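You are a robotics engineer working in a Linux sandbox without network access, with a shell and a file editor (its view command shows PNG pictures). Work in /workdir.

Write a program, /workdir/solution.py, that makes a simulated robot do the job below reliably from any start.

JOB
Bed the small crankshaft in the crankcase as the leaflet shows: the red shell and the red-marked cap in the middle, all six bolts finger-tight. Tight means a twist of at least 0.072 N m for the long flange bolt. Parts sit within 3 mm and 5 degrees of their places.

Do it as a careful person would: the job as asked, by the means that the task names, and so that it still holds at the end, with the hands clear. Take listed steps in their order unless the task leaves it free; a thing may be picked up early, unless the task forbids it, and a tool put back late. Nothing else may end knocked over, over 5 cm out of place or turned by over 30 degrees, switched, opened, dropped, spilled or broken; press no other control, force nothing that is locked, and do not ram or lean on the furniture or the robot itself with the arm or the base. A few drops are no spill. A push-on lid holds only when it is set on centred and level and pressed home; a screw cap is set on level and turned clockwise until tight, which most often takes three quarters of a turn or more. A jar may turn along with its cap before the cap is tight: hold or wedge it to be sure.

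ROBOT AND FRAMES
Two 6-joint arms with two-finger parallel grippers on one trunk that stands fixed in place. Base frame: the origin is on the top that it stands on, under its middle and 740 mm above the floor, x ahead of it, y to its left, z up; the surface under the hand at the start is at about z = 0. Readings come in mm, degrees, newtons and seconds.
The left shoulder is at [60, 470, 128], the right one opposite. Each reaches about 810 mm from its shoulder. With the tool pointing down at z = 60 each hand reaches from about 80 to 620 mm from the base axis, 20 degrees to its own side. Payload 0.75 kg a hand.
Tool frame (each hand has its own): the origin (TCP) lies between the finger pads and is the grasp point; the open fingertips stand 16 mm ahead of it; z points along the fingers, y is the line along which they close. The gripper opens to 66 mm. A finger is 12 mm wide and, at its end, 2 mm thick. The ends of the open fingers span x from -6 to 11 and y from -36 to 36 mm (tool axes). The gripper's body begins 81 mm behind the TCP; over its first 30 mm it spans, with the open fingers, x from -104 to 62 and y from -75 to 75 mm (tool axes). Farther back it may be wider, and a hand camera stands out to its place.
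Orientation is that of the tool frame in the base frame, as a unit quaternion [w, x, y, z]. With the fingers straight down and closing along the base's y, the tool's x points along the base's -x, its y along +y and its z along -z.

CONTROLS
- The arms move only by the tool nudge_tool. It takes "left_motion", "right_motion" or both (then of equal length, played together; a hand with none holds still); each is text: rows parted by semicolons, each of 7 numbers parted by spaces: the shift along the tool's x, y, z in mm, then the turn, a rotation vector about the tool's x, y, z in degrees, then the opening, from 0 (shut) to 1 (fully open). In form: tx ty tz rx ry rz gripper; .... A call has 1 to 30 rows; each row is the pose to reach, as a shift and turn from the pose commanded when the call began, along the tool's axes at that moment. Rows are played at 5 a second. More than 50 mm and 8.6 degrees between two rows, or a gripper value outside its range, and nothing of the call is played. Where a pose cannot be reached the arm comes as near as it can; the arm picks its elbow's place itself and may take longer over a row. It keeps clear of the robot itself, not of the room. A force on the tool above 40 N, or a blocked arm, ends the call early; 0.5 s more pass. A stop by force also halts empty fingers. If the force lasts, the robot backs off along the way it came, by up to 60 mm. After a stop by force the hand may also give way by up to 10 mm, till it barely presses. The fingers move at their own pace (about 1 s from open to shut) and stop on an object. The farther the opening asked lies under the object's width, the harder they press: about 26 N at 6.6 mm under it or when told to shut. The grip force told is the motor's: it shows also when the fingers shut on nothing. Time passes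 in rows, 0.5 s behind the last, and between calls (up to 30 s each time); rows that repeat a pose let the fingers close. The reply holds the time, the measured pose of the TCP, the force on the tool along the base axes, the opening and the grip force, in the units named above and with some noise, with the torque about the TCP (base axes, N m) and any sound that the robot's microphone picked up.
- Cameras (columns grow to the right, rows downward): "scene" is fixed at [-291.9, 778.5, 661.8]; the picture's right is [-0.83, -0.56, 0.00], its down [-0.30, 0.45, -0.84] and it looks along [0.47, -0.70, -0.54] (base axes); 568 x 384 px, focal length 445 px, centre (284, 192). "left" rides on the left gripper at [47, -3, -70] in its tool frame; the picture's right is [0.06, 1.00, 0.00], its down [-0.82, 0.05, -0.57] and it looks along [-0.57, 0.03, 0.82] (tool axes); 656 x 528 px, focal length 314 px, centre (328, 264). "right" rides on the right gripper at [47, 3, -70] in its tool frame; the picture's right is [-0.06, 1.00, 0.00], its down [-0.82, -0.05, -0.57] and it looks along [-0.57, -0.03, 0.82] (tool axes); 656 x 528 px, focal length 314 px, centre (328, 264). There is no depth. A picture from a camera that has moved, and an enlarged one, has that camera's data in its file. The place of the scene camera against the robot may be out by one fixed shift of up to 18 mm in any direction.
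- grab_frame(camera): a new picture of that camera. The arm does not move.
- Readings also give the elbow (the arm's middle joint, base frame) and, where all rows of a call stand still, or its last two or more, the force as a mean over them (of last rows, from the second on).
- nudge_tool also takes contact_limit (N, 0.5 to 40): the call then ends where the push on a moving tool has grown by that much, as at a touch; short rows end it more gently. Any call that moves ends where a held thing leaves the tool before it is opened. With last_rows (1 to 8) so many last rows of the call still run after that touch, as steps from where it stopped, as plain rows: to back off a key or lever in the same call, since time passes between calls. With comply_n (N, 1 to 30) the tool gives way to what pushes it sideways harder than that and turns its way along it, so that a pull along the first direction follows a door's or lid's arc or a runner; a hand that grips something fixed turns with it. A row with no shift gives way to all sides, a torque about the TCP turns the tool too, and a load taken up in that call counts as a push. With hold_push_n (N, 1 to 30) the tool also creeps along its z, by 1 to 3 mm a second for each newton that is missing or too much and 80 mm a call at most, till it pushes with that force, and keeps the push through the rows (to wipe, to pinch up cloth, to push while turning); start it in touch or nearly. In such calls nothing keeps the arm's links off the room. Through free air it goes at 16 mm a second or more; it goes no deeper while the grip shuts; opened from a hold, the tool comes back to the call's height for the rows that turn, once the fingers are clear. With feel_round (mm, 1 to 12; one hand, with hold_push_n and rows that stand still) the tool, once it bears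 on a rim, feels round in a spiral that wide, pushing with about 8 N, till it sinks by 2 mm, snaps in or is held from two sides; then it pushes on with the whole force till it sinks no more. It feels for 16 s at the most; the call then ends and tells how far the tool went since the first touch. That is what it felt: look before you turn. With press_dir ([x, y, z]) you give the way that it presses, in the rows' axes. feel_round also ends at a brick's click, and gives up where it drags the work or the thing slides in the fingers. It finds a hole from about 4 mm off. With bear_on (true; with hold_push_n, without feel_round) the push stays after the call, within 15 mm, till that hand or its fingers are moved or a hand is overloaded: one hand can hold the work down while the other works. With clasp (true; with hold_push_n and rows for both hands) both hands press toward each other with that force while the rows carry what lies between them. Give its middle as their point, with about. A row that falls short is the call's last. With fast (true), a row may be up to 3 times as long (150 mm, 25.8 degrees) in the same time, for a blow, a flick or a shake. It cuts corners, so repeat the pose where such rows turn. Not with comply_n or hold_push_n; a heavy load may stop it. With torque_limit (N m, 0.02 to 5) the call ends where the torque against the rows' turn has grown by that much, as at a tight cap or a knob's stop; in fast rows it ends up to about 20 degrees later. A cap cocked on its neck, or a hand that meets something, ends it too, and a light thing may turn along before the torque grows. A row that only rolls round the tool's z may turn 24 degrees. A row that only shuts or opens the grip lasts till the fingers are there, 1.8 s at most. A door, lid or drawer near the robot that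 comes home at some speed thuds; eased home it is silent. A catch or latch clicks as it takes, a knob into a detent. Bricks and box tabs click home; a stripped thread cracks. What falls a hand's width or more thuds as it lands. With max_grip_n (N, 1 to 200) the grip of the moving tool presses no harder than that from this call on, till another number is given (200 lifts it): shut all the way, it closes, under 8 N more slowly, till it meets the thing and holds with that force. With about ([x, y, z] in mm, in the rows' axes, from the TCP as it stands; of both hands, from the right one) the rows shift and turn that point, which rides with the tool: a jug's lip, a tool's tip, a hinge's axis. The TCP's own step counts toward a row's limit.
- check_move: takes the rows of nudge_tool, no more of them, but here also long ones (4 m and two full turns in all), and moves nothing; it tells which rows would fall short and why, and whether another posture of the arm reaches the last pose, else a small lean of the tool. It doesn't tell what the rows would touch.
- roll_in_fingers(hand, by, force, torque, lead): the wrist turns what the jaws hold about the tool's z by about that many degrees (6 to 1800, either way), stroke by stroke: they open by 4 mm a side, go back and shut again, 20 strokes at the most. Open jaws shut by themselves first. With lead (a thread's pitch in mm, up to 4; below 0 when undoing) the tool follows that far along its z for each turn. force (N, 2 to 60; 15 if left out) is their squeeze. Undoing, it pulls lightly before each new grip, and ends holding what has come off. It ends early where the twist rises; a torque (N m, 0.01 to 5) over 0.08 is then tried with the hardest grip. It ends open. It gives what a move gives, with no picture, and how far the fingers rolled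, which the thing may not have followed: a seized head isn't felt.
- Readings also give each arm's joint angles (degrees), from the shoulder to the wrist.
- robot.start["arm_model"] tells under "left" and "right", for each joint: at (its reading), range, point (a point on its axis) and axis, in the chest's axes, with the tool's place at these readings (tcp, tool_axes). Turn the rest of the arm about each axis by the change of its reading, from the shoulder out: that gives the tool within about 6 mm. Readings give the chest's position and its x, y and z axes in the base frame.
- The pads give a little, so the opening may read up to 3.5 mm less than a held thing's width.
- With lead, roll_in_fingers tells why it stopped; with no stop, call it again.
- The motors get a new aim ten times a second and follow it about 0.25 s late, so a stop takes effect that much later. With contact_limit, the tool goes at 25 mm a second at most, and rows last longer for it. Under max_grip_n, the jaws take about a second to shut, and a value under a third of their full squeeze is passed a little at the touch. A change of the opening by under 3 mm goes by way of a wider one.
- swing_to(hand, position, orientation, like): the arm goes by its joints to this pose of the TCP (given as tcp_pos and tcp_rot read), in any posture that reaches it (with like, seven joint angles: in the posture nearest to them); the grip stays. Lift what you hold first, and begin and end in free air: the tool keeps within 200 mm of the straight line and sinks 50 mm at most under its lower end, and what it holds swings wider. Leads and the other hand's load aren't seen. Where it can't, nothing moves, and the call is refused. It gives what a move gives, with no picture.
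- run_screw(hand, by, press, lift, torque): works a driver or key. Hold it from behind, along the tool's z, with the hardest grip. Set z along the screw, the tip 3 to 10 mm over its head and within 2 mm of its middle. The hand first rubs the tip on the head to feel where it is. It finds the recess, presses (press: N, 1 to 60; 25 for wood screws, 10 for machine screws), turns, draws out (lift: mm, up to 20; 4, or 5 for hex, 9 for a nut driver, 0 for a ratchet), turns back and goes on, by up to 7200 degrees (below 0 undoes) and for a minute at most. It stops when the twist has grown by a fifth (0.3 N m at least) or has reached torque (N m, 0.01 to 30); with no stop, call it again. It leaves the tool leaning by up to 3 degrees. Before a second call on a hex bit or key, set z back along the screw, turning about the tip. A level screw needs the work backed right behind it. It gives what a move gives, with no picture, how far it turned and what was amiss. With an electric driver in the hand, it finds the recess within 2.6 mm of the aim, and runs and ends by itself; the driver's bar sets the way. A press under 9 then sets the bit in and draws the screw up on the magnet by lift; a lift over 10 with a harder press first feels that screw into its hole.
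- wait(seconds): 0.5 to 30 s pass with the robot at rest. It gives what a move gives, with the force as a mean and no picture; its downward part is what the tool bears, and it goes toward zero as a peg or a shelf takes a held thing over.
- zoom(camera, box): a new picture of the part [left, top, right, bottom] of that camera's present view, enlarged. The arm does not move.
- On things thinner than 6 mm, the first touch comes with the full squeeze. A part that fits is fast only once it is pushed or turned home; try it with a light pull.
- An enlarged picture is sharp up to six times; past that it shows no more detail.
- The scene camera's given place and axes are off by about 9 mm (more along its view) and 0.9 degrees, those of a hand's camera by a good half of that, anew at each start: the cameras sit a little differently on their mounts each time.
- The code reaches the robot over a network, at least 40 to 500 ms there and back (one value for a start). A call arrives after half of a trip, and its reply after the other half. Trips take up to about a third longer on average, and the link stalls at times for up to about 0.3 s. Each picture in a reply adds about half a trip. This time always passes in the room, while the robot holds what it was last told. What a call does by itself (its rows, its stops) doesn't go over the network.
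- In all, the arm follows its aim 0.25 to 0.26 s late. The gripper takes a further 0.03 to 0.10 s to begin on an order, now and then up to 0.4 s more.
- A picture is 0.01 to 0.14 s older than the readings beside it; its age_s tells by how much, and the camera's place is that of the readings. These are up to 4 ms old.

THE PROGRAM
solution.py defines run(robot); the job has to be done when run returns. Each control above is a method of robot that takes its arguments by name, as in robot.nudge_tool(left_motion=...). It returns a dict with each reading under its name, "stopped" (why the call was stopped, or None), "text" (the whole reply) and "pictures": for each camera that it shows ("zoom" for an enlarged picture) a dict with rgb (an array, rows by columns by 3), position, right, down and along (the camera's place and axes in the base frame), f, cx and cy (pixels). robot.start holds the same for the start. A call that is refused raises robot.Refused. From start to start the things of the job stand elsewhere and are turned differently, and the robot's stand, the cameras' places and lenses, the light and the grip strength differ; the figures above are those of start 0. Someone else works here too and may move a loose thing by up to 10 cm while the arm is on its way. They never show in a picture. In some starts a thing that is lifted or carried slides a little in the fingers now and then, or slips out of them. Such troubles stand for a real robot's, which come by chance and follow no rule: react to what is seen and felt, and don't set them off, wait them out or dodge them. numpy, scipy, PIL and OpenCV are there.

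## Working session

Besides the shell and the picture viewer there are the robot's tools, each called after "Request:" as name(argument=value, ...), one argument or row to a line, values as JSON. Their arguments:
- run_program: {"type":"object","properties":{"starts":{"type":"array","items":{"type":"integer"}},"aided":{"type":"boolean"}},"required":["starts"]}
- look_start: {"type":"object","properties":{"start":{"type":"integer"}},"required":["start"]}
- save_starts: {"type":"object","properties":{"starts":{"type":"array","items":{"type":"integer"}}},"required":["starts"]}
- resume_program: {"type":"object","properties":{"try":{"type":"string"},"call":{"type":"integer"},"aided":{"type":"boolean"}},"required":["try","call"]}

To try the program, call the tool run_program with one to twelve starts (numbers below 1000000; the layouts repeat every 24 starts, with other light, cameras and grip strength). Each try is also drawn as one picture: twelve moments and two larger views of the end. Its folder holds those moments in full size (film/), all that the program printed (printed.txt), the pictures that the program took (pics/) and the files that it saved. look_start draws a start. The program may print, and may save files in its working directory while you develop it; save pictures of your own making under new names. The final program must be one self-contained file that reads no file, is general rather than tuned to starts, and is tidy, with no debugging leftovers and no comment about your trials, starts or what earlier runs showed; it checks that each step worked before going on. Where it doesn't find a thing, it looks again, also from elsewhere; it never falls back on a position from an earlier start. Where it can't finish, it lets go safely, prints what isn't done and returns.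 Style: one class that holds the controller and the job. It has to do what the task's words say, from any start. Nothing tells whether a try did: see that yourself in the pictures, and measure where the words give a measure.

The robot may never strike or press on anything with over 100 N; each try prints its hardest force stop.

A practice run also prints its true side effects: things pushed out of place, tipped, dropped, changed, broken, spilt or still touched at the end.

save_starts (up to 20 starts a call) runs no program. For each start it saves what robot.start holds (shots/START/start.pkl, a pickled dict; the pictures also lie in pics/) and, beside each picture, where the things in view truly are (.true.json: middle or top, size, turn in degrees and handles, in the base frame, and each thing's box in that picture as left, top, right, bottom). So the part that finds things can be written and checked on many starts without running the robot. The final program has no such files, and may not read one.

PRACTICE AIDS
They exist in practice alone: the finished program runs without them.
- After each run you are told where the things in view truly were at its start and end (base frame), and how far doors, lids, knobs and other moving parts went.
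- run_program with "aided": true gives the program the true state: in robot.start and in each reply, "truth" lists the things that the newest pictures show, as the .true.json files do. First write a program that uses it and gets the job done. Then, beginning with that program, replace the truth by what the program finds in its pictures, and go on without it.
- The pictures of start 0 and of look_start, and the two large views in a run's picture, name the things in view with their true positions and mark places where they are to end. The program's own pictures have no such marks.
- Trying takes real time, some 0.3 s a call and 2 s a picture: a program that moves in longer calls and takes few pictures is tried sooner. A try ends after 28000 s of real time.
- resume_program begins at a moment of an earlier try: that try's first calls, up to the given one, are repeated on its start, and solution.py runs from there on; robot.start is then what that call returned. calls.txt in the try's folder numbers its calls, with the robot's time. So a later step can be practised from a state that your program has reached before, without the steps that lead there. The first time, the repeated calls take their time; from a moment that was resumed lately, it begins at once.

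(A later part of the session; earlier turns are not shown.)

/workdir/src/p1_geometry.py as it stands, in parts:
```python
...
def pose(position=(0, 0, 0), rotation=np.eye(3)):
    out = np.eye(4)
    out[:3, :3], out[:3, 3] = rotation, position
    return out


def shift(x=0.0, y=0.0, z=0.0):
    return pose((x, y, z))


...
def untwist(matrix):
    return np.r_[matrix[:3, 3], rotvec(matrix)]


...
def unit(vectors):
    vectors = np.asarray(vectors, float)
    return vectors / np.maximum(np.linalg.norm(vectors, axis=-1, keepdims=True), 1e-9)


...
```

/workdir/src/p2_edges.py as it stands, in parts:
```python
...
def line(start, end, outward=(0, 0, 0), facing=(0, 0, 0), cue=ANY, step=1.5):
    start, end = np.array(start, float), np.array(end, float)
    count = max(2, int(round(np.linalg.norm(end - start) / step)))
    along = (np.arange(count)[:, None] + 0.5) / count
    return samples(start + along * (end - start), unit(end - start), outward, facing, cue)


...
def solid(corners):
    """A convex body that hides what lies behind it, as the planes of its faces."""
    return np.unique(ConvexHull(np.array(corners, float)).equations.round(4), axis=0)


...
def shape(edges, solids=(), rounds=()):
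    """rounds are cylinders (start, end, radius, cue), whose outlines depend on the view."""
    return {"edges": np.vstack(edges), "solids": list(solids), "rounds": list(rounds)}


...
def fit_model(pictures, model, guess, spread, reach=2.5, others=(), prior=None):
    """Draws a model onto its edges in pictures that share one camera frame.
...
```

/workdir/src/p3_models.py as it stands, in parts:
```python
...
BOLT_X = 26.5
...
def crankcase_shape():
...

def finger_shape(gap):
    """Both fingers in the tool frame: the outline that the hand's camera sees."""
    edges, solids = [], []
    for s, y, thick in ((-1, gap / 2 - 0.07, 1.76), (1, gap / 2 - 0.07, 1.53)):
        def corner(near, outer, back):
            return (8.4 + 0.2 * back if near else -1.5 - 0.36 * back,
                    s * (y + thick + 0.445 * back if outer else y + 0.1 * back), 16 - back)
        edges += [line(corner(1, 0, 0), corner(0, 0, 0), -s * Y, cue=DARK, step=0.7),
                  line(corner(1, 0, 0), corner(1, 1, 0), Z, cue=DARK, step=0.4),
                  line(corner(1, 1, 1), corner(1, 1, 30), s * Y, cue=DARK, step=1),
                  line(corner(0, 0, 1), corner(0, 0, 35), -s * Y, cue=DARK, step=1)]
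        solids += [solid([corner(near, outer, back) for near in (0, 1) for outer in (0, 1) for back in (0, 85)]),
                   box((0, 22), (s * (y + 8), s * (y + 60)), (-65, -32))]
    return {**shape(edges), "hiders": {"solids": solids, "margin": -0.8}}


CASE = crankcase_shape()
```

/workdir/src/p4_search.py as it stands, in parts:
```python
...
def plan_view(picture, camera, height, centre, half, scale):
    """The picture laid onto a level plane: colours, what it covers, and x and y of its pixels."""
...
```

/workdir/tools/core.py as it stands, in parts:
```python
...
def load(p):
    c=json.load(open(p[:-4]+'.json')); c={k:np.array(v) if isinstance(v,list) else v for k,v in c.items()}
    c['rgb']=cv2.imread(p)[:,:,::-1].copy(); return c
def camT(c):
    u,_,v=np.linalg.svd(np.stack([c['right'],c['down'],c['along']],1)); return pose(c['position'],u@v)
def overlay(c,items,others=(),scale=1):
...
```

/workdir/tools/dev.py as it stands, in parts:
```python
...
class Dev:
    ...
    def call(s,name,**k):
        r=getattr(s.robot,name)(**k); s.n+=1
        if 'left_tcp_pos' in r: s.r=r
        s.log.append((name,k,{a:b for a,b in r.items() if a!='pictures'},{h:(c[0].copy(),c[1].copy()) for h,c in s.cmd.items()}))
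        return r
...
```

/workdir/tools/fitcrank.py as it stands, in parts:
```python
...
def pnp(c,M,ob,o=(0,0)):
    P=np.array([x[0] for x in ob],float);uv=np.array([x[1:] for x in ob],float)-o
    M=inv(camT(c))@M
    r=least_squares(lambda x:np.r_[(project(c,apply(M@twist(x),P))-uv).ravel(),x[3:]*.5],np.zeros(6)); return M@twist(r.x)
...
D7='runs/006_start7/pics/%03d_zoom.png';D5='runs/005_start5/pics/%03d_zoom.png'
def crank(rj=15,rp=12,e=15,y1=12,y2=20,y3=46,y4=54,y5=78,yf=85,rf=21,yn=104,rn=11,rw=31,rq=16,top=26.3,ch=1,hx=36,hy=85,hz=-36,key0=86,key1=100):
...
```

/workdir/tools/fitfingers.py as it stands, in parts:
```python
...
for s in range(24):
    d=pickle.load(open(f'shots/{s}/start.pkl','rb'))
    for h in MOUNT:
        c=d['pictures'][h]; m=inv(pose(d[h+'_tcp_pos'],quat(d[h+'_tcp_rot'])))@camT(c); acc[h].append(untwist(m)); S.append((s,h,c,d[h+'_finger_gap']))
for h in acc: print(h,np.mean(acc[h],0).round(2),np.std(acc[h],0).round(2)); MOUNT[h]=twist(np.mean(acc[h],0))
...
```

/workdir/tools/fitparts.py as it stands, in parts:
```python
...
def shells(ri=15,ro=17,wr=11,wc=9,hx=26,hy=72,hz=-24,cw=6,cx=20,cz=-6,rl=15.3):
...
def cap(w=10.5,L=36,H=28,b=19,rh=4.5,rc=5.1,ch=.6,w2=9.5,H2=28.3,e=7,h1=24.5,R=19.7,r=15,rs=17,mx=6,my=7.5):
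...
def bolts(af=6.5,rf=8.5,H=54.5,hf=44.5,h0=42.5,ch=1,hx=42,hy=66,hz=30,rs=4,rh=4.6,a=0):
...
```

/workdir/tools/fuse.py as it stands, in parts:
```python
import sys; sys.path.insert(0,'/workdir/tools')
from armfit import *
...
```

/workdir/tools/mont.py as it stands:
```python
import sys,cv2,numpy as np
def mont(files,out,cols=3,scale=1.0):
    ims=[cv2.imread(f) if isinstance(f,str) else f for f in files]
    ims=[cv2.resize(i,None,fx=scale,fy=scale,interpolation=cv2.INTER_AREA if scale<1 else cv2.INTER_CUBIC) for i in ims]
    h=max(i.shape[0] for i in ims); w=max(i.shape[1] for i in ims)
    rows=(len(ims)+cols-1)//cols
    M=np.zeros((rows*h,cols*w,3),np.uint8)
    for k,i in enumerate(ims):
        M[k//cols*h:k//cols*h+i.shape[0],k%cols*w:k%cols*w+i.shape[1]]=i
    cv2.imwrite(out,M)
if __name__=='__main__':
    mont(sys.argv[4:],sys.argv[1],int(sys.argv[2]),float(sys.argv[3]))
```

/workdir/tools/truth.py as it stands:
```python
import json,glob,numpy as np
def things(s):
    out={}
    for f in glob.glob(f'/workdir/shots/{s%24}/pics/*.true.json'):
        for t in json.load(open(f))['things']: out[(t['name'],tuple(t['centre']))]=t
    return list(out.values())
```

View /workdir/view/a.png

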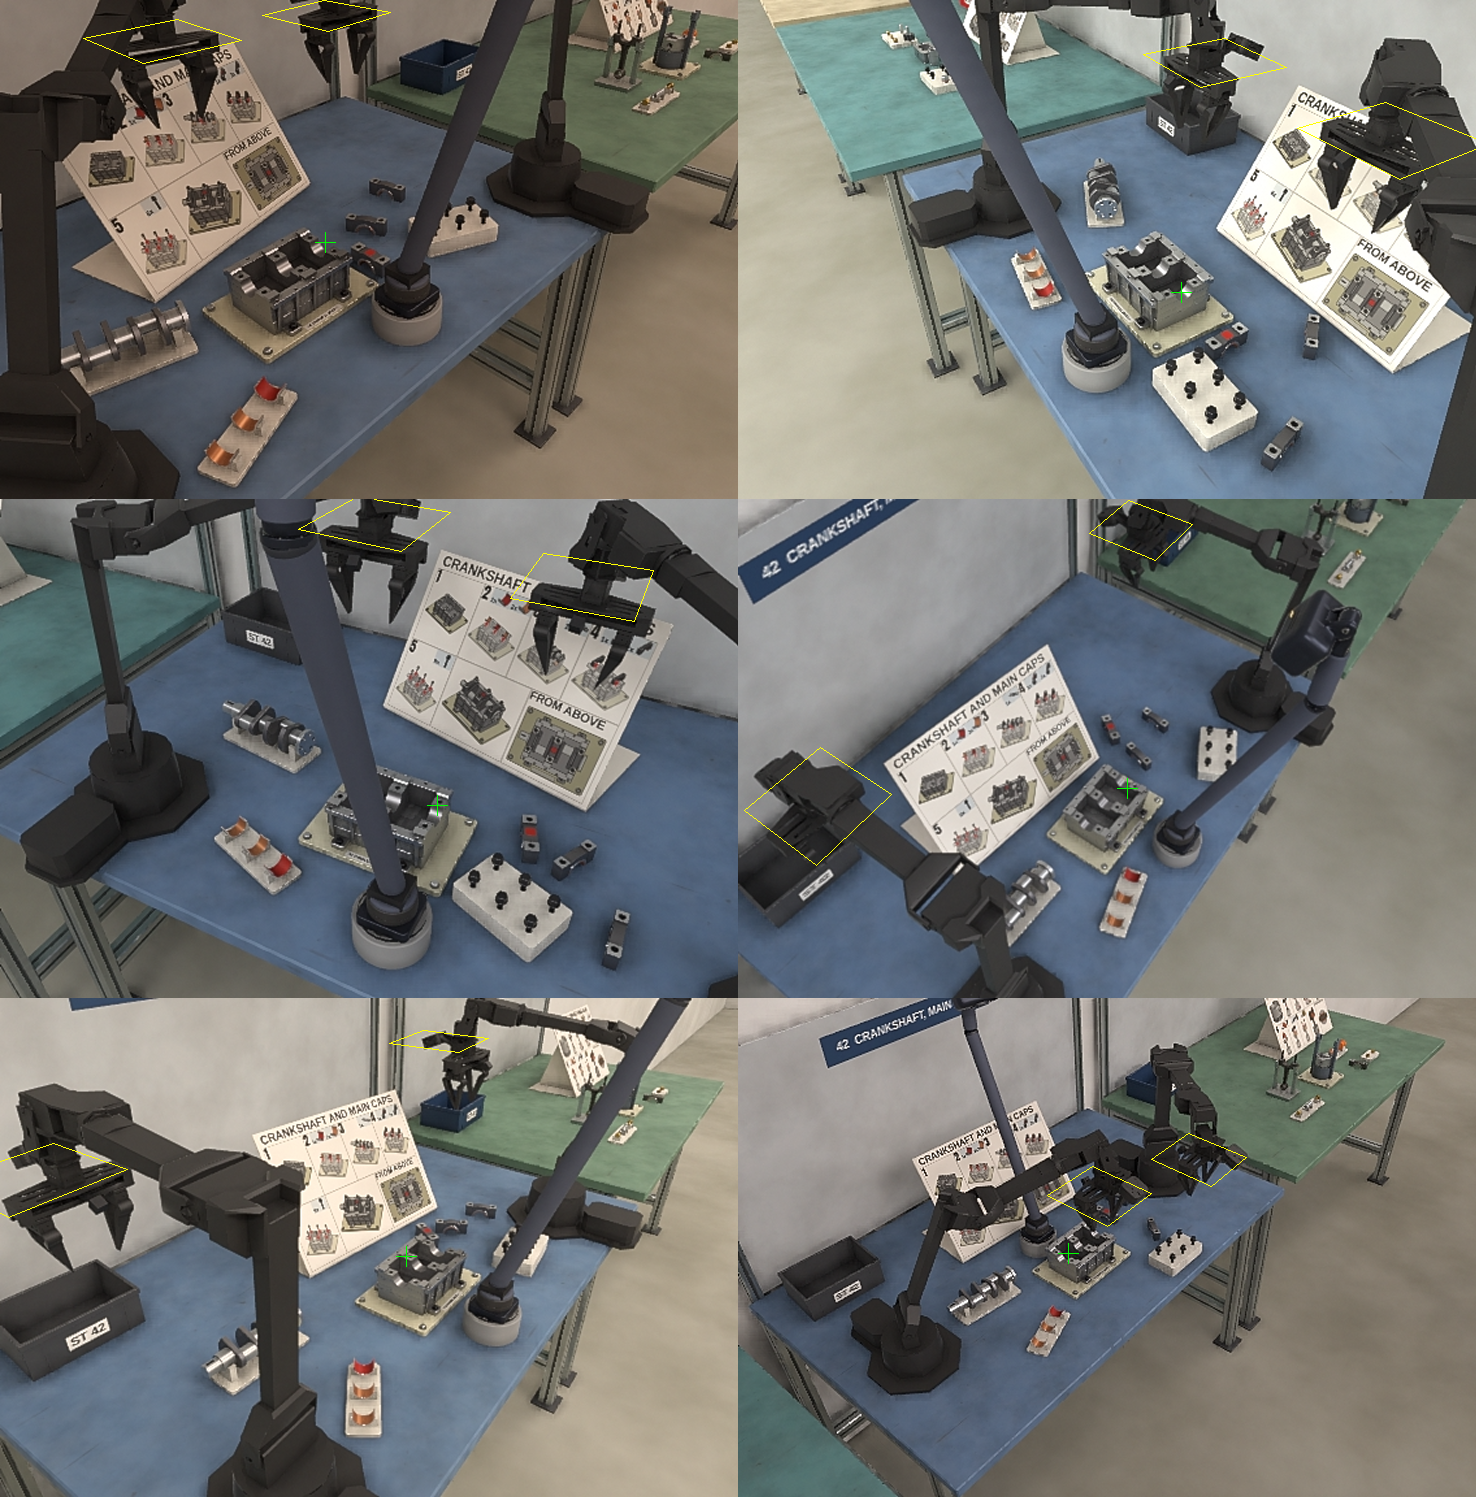

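```bash
cd /workdir && python3 - <<'EOF'
import sys,pickle; sys.path.insert(0,'/workdir/tools')
from core import *
ims=[]
for s in range(24):
    d=pickle.load(open(f'shots/{s}/start.pkl','rb')); c=d['pictures']['scene']
    col,cov,xs,ys=plan_view(c,camT(c),72,(150,0),170,.75)
    im=np.ascontiguousarray(col[:,:,::-1].transpose(1,0,2)[::-1,::-1]).clip(0,255).astype(np.uint8)
    for y in(-100,-50,0,50,100): cv2.line(im,(int(127.5-y*.75),0),(int(127.5-y*.75),255),(0,255,0) if y==0 else (0,160,160))
    cv2.line(im,(0,127),(255,127),(0,255,0)); cv2.putText(im,str(s),(5,20),0,.6,(0,0,255),2); ims.append(im)
    print(s,d['left_tcp_pos'],d['right_tcp_pos'],end=' | ')
mont(ims,'view/a.png',6)
EOF
```

```text
0 [395.5, 469.9, 255.4] [297.9, -408.7, 263.2] | 1 [300.2, 469.6, 323.7] [303.5, -343.9, 340.9] | 2 [299.8, 469.4, 324.0] [280.7, -310.5, 339.4] | 3 [330.2, 124.8, 240.4] [322.3, -144.4, 277.2] | 4 [299.6, 470.0, 310.8] [333.1, -413.9, 316.5] | 5 [300.0, 469.6, 324.0] [280.4, -311.6, 336.5] | 6 [300.0, 469.9, 320.7] [307.0, -328.5, 324.7] | 7 [343.3, 81.7, 240.1] [368.0, -331.1, 241.8] | 8 [323.0, 145.4, 279.8] [336.7, -103.1, 240.3] | 9 [286.1, 34.1, 239.7] [350.5, -290.2, 282.5] | 10 [339.5, 99.2, 267.5] [350.2, -227.2, 241.2] | 11 [352.1, 225.5, 241.5] [281.6, -56.8, 261.1] | 12 [395.0, 468.9, 202.4] [394.7, -469.4, 202.3] | 13 [300.7, 187.2, 241.0] [326.8, -130.7, 240.3] | 14 [394.6, 468.1, 202.4] [394.5, -468.6, 202.0] | 15 [396.2, 469.7, 303.1] [294.4, -298.3, 310.5] | 16 [338.4, 245.0, 241.8] [345.4, -64.9, 239.8] | 17 [395.2, 470.2, 236.3] [372.7, -413.7, 242.9] | 18 [396.3, 469.3, 297.7] [368.5, -429.7, 304.1] | 19 [286.4, 208.6, 308.3] [331.1, -120.8, 240.6] | 20 [395.7, 471.2, 281.7] [367.2, -397.8, 289.3] | 21 [299.9, 469.1, 323.8] [260.0, -389.8, 345.8] | 22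 [302.5, 184.3, 288.4] [336.3, -104.4, 240.3] | 23 [396.3, 471.7, 276.8] [297.7, -439.0, 283.8] | 
```

View /workdir/view/a.png

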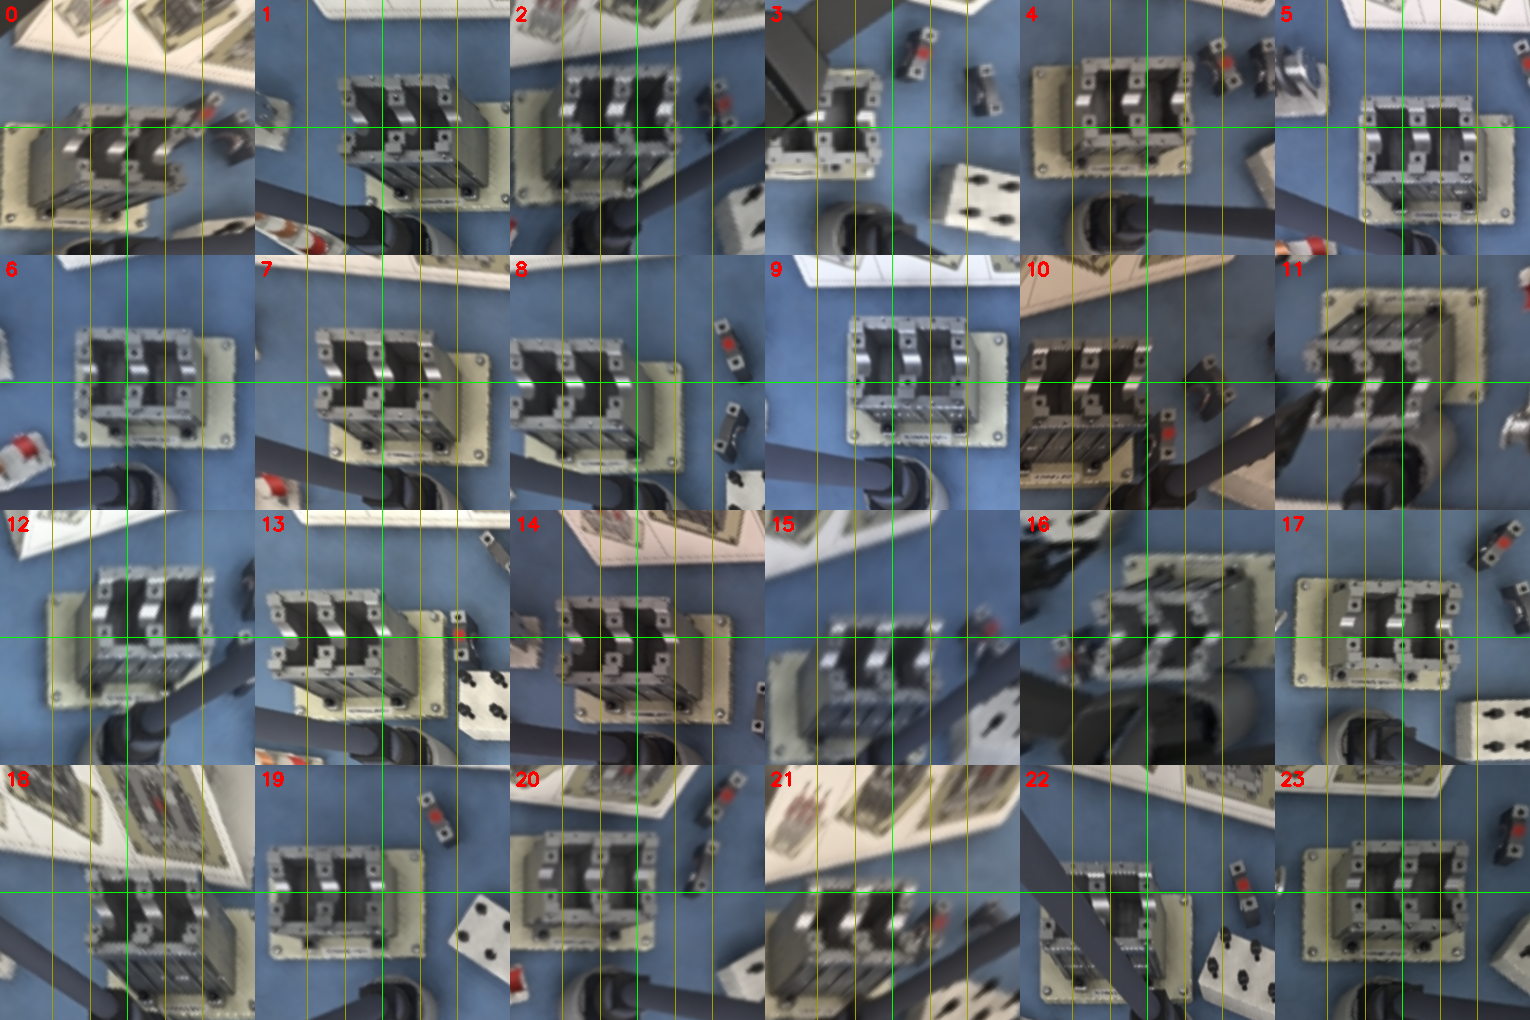

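```bash
cd /workdir
python3 - <<'EOF'
s=open('/workdir/src/p3_models.py').read()
a=s.index("def finger_shape")
b=s.index("CASE = crankcase_shape()")
new='''def outline(half_x, half_y, height, corner=5):
    """The top rim of a holder's plate."""
    return [edge for s in (-1, 1) for edge in (
        line((s * half_x, corner - half_y, height), (s * half_x, half_y - corner, height), s * X, cue=BRIGHT, step=2.5),
        line((corner - half_x, s * half_y, height), (half_x - corner, s * half_y, height), s * Y, cue=BRIGHT, step=2.5))]


def shell_shape(half):
    """The origin is on the axis; the open side is up."""
    edges = []
    for s in (-1, 1):
        edges += [arc((0, s * half, 0), 15.2, X, -Z, (3, 177), -s * Y, WARM, s * Y),
                  arc((0, s * half, 0), 15.35, X, -Z, (3, 177), s * Y, WARM),
                  line((s * 15.2, 1 - half, 0), (s * 15.2, half - 1, 0), s * X, cue=WARM, step=1),
                  line((s * 17, 1 - half, 0), (s * 17, half - 1, 0))]
    solids = [solid([(r * np.cos(b), y, -r * np.sin(b)) for r in (15.6, 17) for y in (-half, half)
                     for b in np.radians(np.clip((a - 4, a + 26), 0, 180))]) for a in np.arange(0, 180, 22.5)]
    return shape(edges, solids)


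def shell_holder_shape():
    solids = [box((-21, 21), (y - 5.5, y + 5.5), (7, 13)) for y in (-52, 0, 52)]
    solids += [box((s * 16, s * 21), (y - 5.5, y + 5.5), (7, 24.5)) for y in (-52, 0, 52) for s in (-1, 1)]
    return shape(outline(26, 72, 7), solids)


def crankshaft_shape():
    """The origin is the middle of the middle journal; the flange is at -y, the keyway on top."""
    edges, solids, rounds = [], [], []
    corner, tangent = 57.7, 67.2
    for s in (-1, 1):
        pin = -s * X
        flank = np.cos(np.radians(tangent)) * pin + np.sin(np.radians(tangent)) * Z
        profile = [31 * (np.sin(a) * Z - np.cos(a) * pin) for a in np.radians(np.linspace(-corner, corner, 9))]
        profile += [15 * pin + 15.5 * (np.sin(a) * Z + np.cos(a) * pin)
                    for a in np.radians(np.linspace(-tangent, tangent, 9))]
        for inner, outer in ((11.5, 20.5), (46.5, 55.4)):
            solids.append(solid([point + s * y * Y for point in profile for y in (inner + 0.5, outer - 0.5)]))
            edges.append(line(profile[8] + s * (inner + 1) * Y, profile[8] + s * (outer - 1) * Y))
            for y, chamfer in ((inner, 1), (inner + 1, 0), (outer - 1, 0), (outer, 1)):
                edges += [arc(s * y * Y, 31 - chamfer, -pin, Z, (2 - corner, corner - 2), step=2),
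                          arc(s * y * Y + 15 * pin, 15.5 - chamfer, pin, Z, (-tangent, tangent), step=2),
                          line(s * y * Y + profile[8] - chamfer * flank,
                               s * y * Y + 15 * pin + (15.5 - chamfer) * flank, step=2)]
        rounds += [(15 * pin + s * 20.5 * Y, 15 * pin + s * 46.5 * Y, 12, ANY), (s * 55.4 * Y, s * 78 * Y, 15, ANY)]
    rounds += [(-11.5 * Y, 11.5 * Y, 15, ANY), (-78 * Y, -85 * Y, 22.5, ANY), (78 * Y, 104 * Y, 11, ANY)]
    for start, end, radius, _ in rounds:
        solids.append(rod(start, end, radius, 16))
        edges += [arc(start, radius, X, Z, step=2), arc(end, radius, X, Z, step=2)]
    return shape(edges, solids, rounds)


def cap_shape(half, marked):
    """The origin is on the bearing's axis, in the face that the cap stands on."""
    arch = half - 0.8
    edges = []
    solids = [solid([(s * x, t * arch, z) for s in (-1, 1) for t in (-1, 1)
                     for x, z in ((18.8, 14), (18.8, 24.7), (6, 28.5))])]
    for s in (-1, 1):
        solids.append(box((s * 16, s * 36), (-half, half), (0, 14)))
        solids.append(box((s * 18.3, s * 36), (-half, half), (0, 27.8)))
        edges += [arc((s * BOLT_X, 0, 28), 5, cue=DARK, step=0.9),
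                  line((s * 35.45, 2 - half, 28), (s * 35.45, half - 2, 28)),
                  line((s * 18.85, 2 - half, 28), (s * 18.85, half - 2, 28), -s * X, cue=BRIGHT),
                  line((s * 36, 2 - half, 0), (s * 36, half - 2, 0), facing=s * X),
                  line((-6, s * arch, 28.5), (6, s * arch, 28.5)),
                  arc((0, s * half, 0), 15.15, X, Z, (10, 170), s * Y, step=2)]
        for t in (-1, 1):
            edges += [line((s * 20, t * (half - 0.55), 28), (s * 34, t * (half - 0.55), 28)),
                      line((s * 20, t * half, 0), (s * 34, t * half, 0), facing=t * Y),
                      line((s * 17.8, t * arch, 25), (s * 6, t * arch, 28.5)),
                      line((s * 35.8, t * (half - 0.2), 2), (s * 35.8, t * (half - 0.2), 26), facing=s * X, step=2.5)]
        if marked:
            edges += [line((s * 7, -6, 28.6), (s * 7, 6, 28.6), s * X, cue=WARM),
                      line((-5, s * 7.5, 28.6), (5, s * 7.5, 28.6), s * Y, cue=WARM)]
    return shape(edges, solids)


def bolt_shape():
    """The origin is under the flange; two flats of the head face along y."""
    angle = np.radians(np.arange(7) * 60)
    corners = np.c_[np.cos(angle), np.sin(angle), 0 * angle] * 6.5 / np.cos(np.pi / 6)
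    edges = [line(0.98 * a + 11.3 * Z, 0.98 * b + 11.3 * Z, unit(a + b), step=1) for a, b in zip(corners, corners[1:])]
    edges += [arc(0.9 * Z, 8.3, cue=DARK, step=1), arc(-37.7 * Z, 3.3, cue=DARK, step=0.7)]
    solids = [solid([corner + z * Z for corner in corners[:6] for z in (1.8, 11.7)]),
              rod(0 * Z, 1.8 * Z, 8.3, 16), rod(-38 * Z, 0 * Z, 3.6)]
    return shape(edges, solids, [(-37 * Z, 0 * Z, 3.6, DARK)])


'''
s=s[:a]+new+s[a:b]+'''CASE = crankcase_shape()
SHAPES = {"red shell": shell_shape(10.8), "copper shell": shell_shape(8.8), "crankshaft": crankshaft_shape(),
          "wide cap": cap_shape(10.5, True), "narrow cap": cap_shape(8.5, False), "bolt": bolt_shape(),
          "shell holder": shell_holder_shape(),
          "crankshaft holder": shape(outline(36, 85, 7)),
          "bolt holder": shape(outline(42, 66, 30), [box((-42, 42), (-66, 66), (0, 30))])}
'''
open('/workdir/src/p3_models.py','w').write(s)
EOF
cat > /tmp/t.py <<'EOF'
import sys; sys.path.insert(0,'/workdir/tools')
from fitparts import *
S=SHAPES; ims=[]
def show(f,W,o,ob,old,items):
    c=load(f);M=pnp(c,W,ob,o);M=fit_model([c],old,M,[10]*6,reach=1.5)[0]; L=[(S[k],M@T) for k,T in items]; out=[]
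    for i,(m,P) in enumerate(L):
        Q,sh,n,_=fit_model([c],m,P,[1,1,1,1,1,3],1,L[:i]+L[i+1:]); out.append((m,Q)); print(items[i][0],round(sh,2),n,untwist(inv(P)@Q).round(1))
    im=c['rgb'][:,:,::-1].copy()
    for i,x in enumerate(out):
        c2=dict(c); o_=overlay(c,[x],L[:i]+L[i+1:]); m=(o_!=c['rgb'][:,:,::-1]).any(2); im[m]=o_[m]
    ims.append(im)
W5=pose((26,198,30),rot((0,0,6)))
it=[('red shell',shift(y=-52)),('copper shell',shift()),('copper shell',shift(y=52)),('shell holder',shift(z=-30))]
show(D5%23,W5,(0,528),[((-15,-63,0),142,756),((-15,-41,0),222,753),((15,-63,0),165,871),((15,-41,0),238,869),((-15,-9,0),342,750),((15,9,0),402,862),((-15,61,0),607,740),((15,43,0),524,858)],shells(),it)
W=pose((242,-173,0),rot((0,0,142)))
show(D7%62,W,(0,0),[((-26.5,0,28),113,330),((26.5,0,28),481,311),((-35.7,10.3,0),46,134),((35.7,10.3,0),534,104),((-35.5,-10,28),68,359),((35.5,-10,28),536,336)],cap(),[('wide cap',shift())])
show(D7%74,pose((242,-173,0),rot((0,0,-38))),(1312,0),[((-26.5,0,28),1605,183),((26.5,0,28),1632,446),((-35.5,10,28),1688,119),((-35.5,-10,28),1514,128),((35.5,10,28),1701,479),((35.5,-10,28),1572,484),((-35.7,-10.3,0),1528,8)],cap(),[('wide cap',shift())])
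it=[('bolt',shift(x,y,42.5)) for x in(-23,23) for y in(-46,0,46)]+[('bolt holder',shift())]
show(D5%60,pose((17,-258,0),rot((0,0,-25))),(656,528),[((23,-46,54.5),886,626),((-23,-46,54.5),1165,611),((23,0,54.5),908,879),((-23,0,54.5),1144,868),((23,46,30),924,998),((-23,46,30),1106,990)],bolts(),it)
show(D7%92,pose((21,-245,0),rot((0,0,-15))),(1312,528),[((23,0,54.5),1486,774),((-23,0,54.5),1698,758),((23,46,54.5),1519,979),((-23,46,54.5),1706,969),((40.5,64.5,30),1482,1017),((-40.5,64.5,30),1763,999)],bolts(),it)
A=lambda y:(16.4*np.sign(y),y,26.3)
show(D5%10,pose((277,227,42),rot((0,0,2))),(0,0),[(A(-50),160,232),(A(-16),281,238),(A(16),380,322),(A(50),485,325),((-33.5,-83.5,-36),110,124),((-33.5,83.5,-36),572,143)],crank(),[('crankshaft',shift()),('crankshaft holder',shift(z=-42))])
mont(ims,'view/a.png',3,.9)
d=np.hypot(16.4+15,26.2); print(np.degrees(np.arctan2(26.2,-(31.4))-np.arccos(15.5/d)))
EOF
python3 /tmp/t.py
```

```text
red shell 0.91 141 [ 0.3 -0.1 -1.4  0.9  0.3  0.5]
copper shell 0.81 52 [ 0.2  0.  -0.8 -0.   0.5  0.1]
copper shell 0.88 129 [ 0.2  0.2 -1.2 -0.8  0.4 -0.4]
shell holder 0.97 128 [-1.5  0.1 -1.4 -0.1  0.8 -0. ]
wide cap 0.9 267 [-0.   0.7  0.   0.8  0.1 -0.2]
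wide cap 0.9 246 [ 0.5 -0.1 -0.5 -0.2 -0.1 -0.1]
bolt 1.0 81 [-0.4  0.1  0.   0.8  1.6 -0. ]
bolt 0.81 78 [ 0.  -0.   0.1  0.5  0.2 -0.1]
bolt 0.63 63 [-0.2  0.4  0.3  0.2 -0.3 -0. ]
bolt 0.99 87 [ 0.1  0.2  0.3  1.1 -0.5 -0.1]
bolt 0.8 76 [ 0.  -0.   0.1  0.5 -0.   0.1]
bolt 0.77 56 [ 0.1  0.6  0.5 -0.4  0.4  0.1]
bolt holder 1.0 96 [ 0.   0.  -0.  -0.1 -0.  -0. ]
bolt 0.0 11 [0. 0. 0. 0. 0. 0.]
bolt 0.92 93 [-0.1  0.1  0.1  0.5  0.5  0.1]
bolt 0.96 78 [-0.   0.1  0.1  1.   0.   0.2]
bolt 0.72 29 [ 0.2 -0.3  0.1 -0.1 -0.1  0.2]
bolt 0.99 84 [ 0.2  0.1  0.1  0.5 -1.2  0.1]
bolt 0.91 79 [ 0.1  0.1  0.1  0.7 -0.4  0.3]
bolt holder 1.0 114 [ 0.   0.1 -0.2  0.2 -0.1  0. ]
crankshaft 0.4 1273 [-0.3 -0.2  0.3 -0.8  0.5 -0.4]
crankshaft holder 0.78 113 [-0.2 -0.8 -0.1  0.5  0.6 -0.2]
72.43151671009215
```

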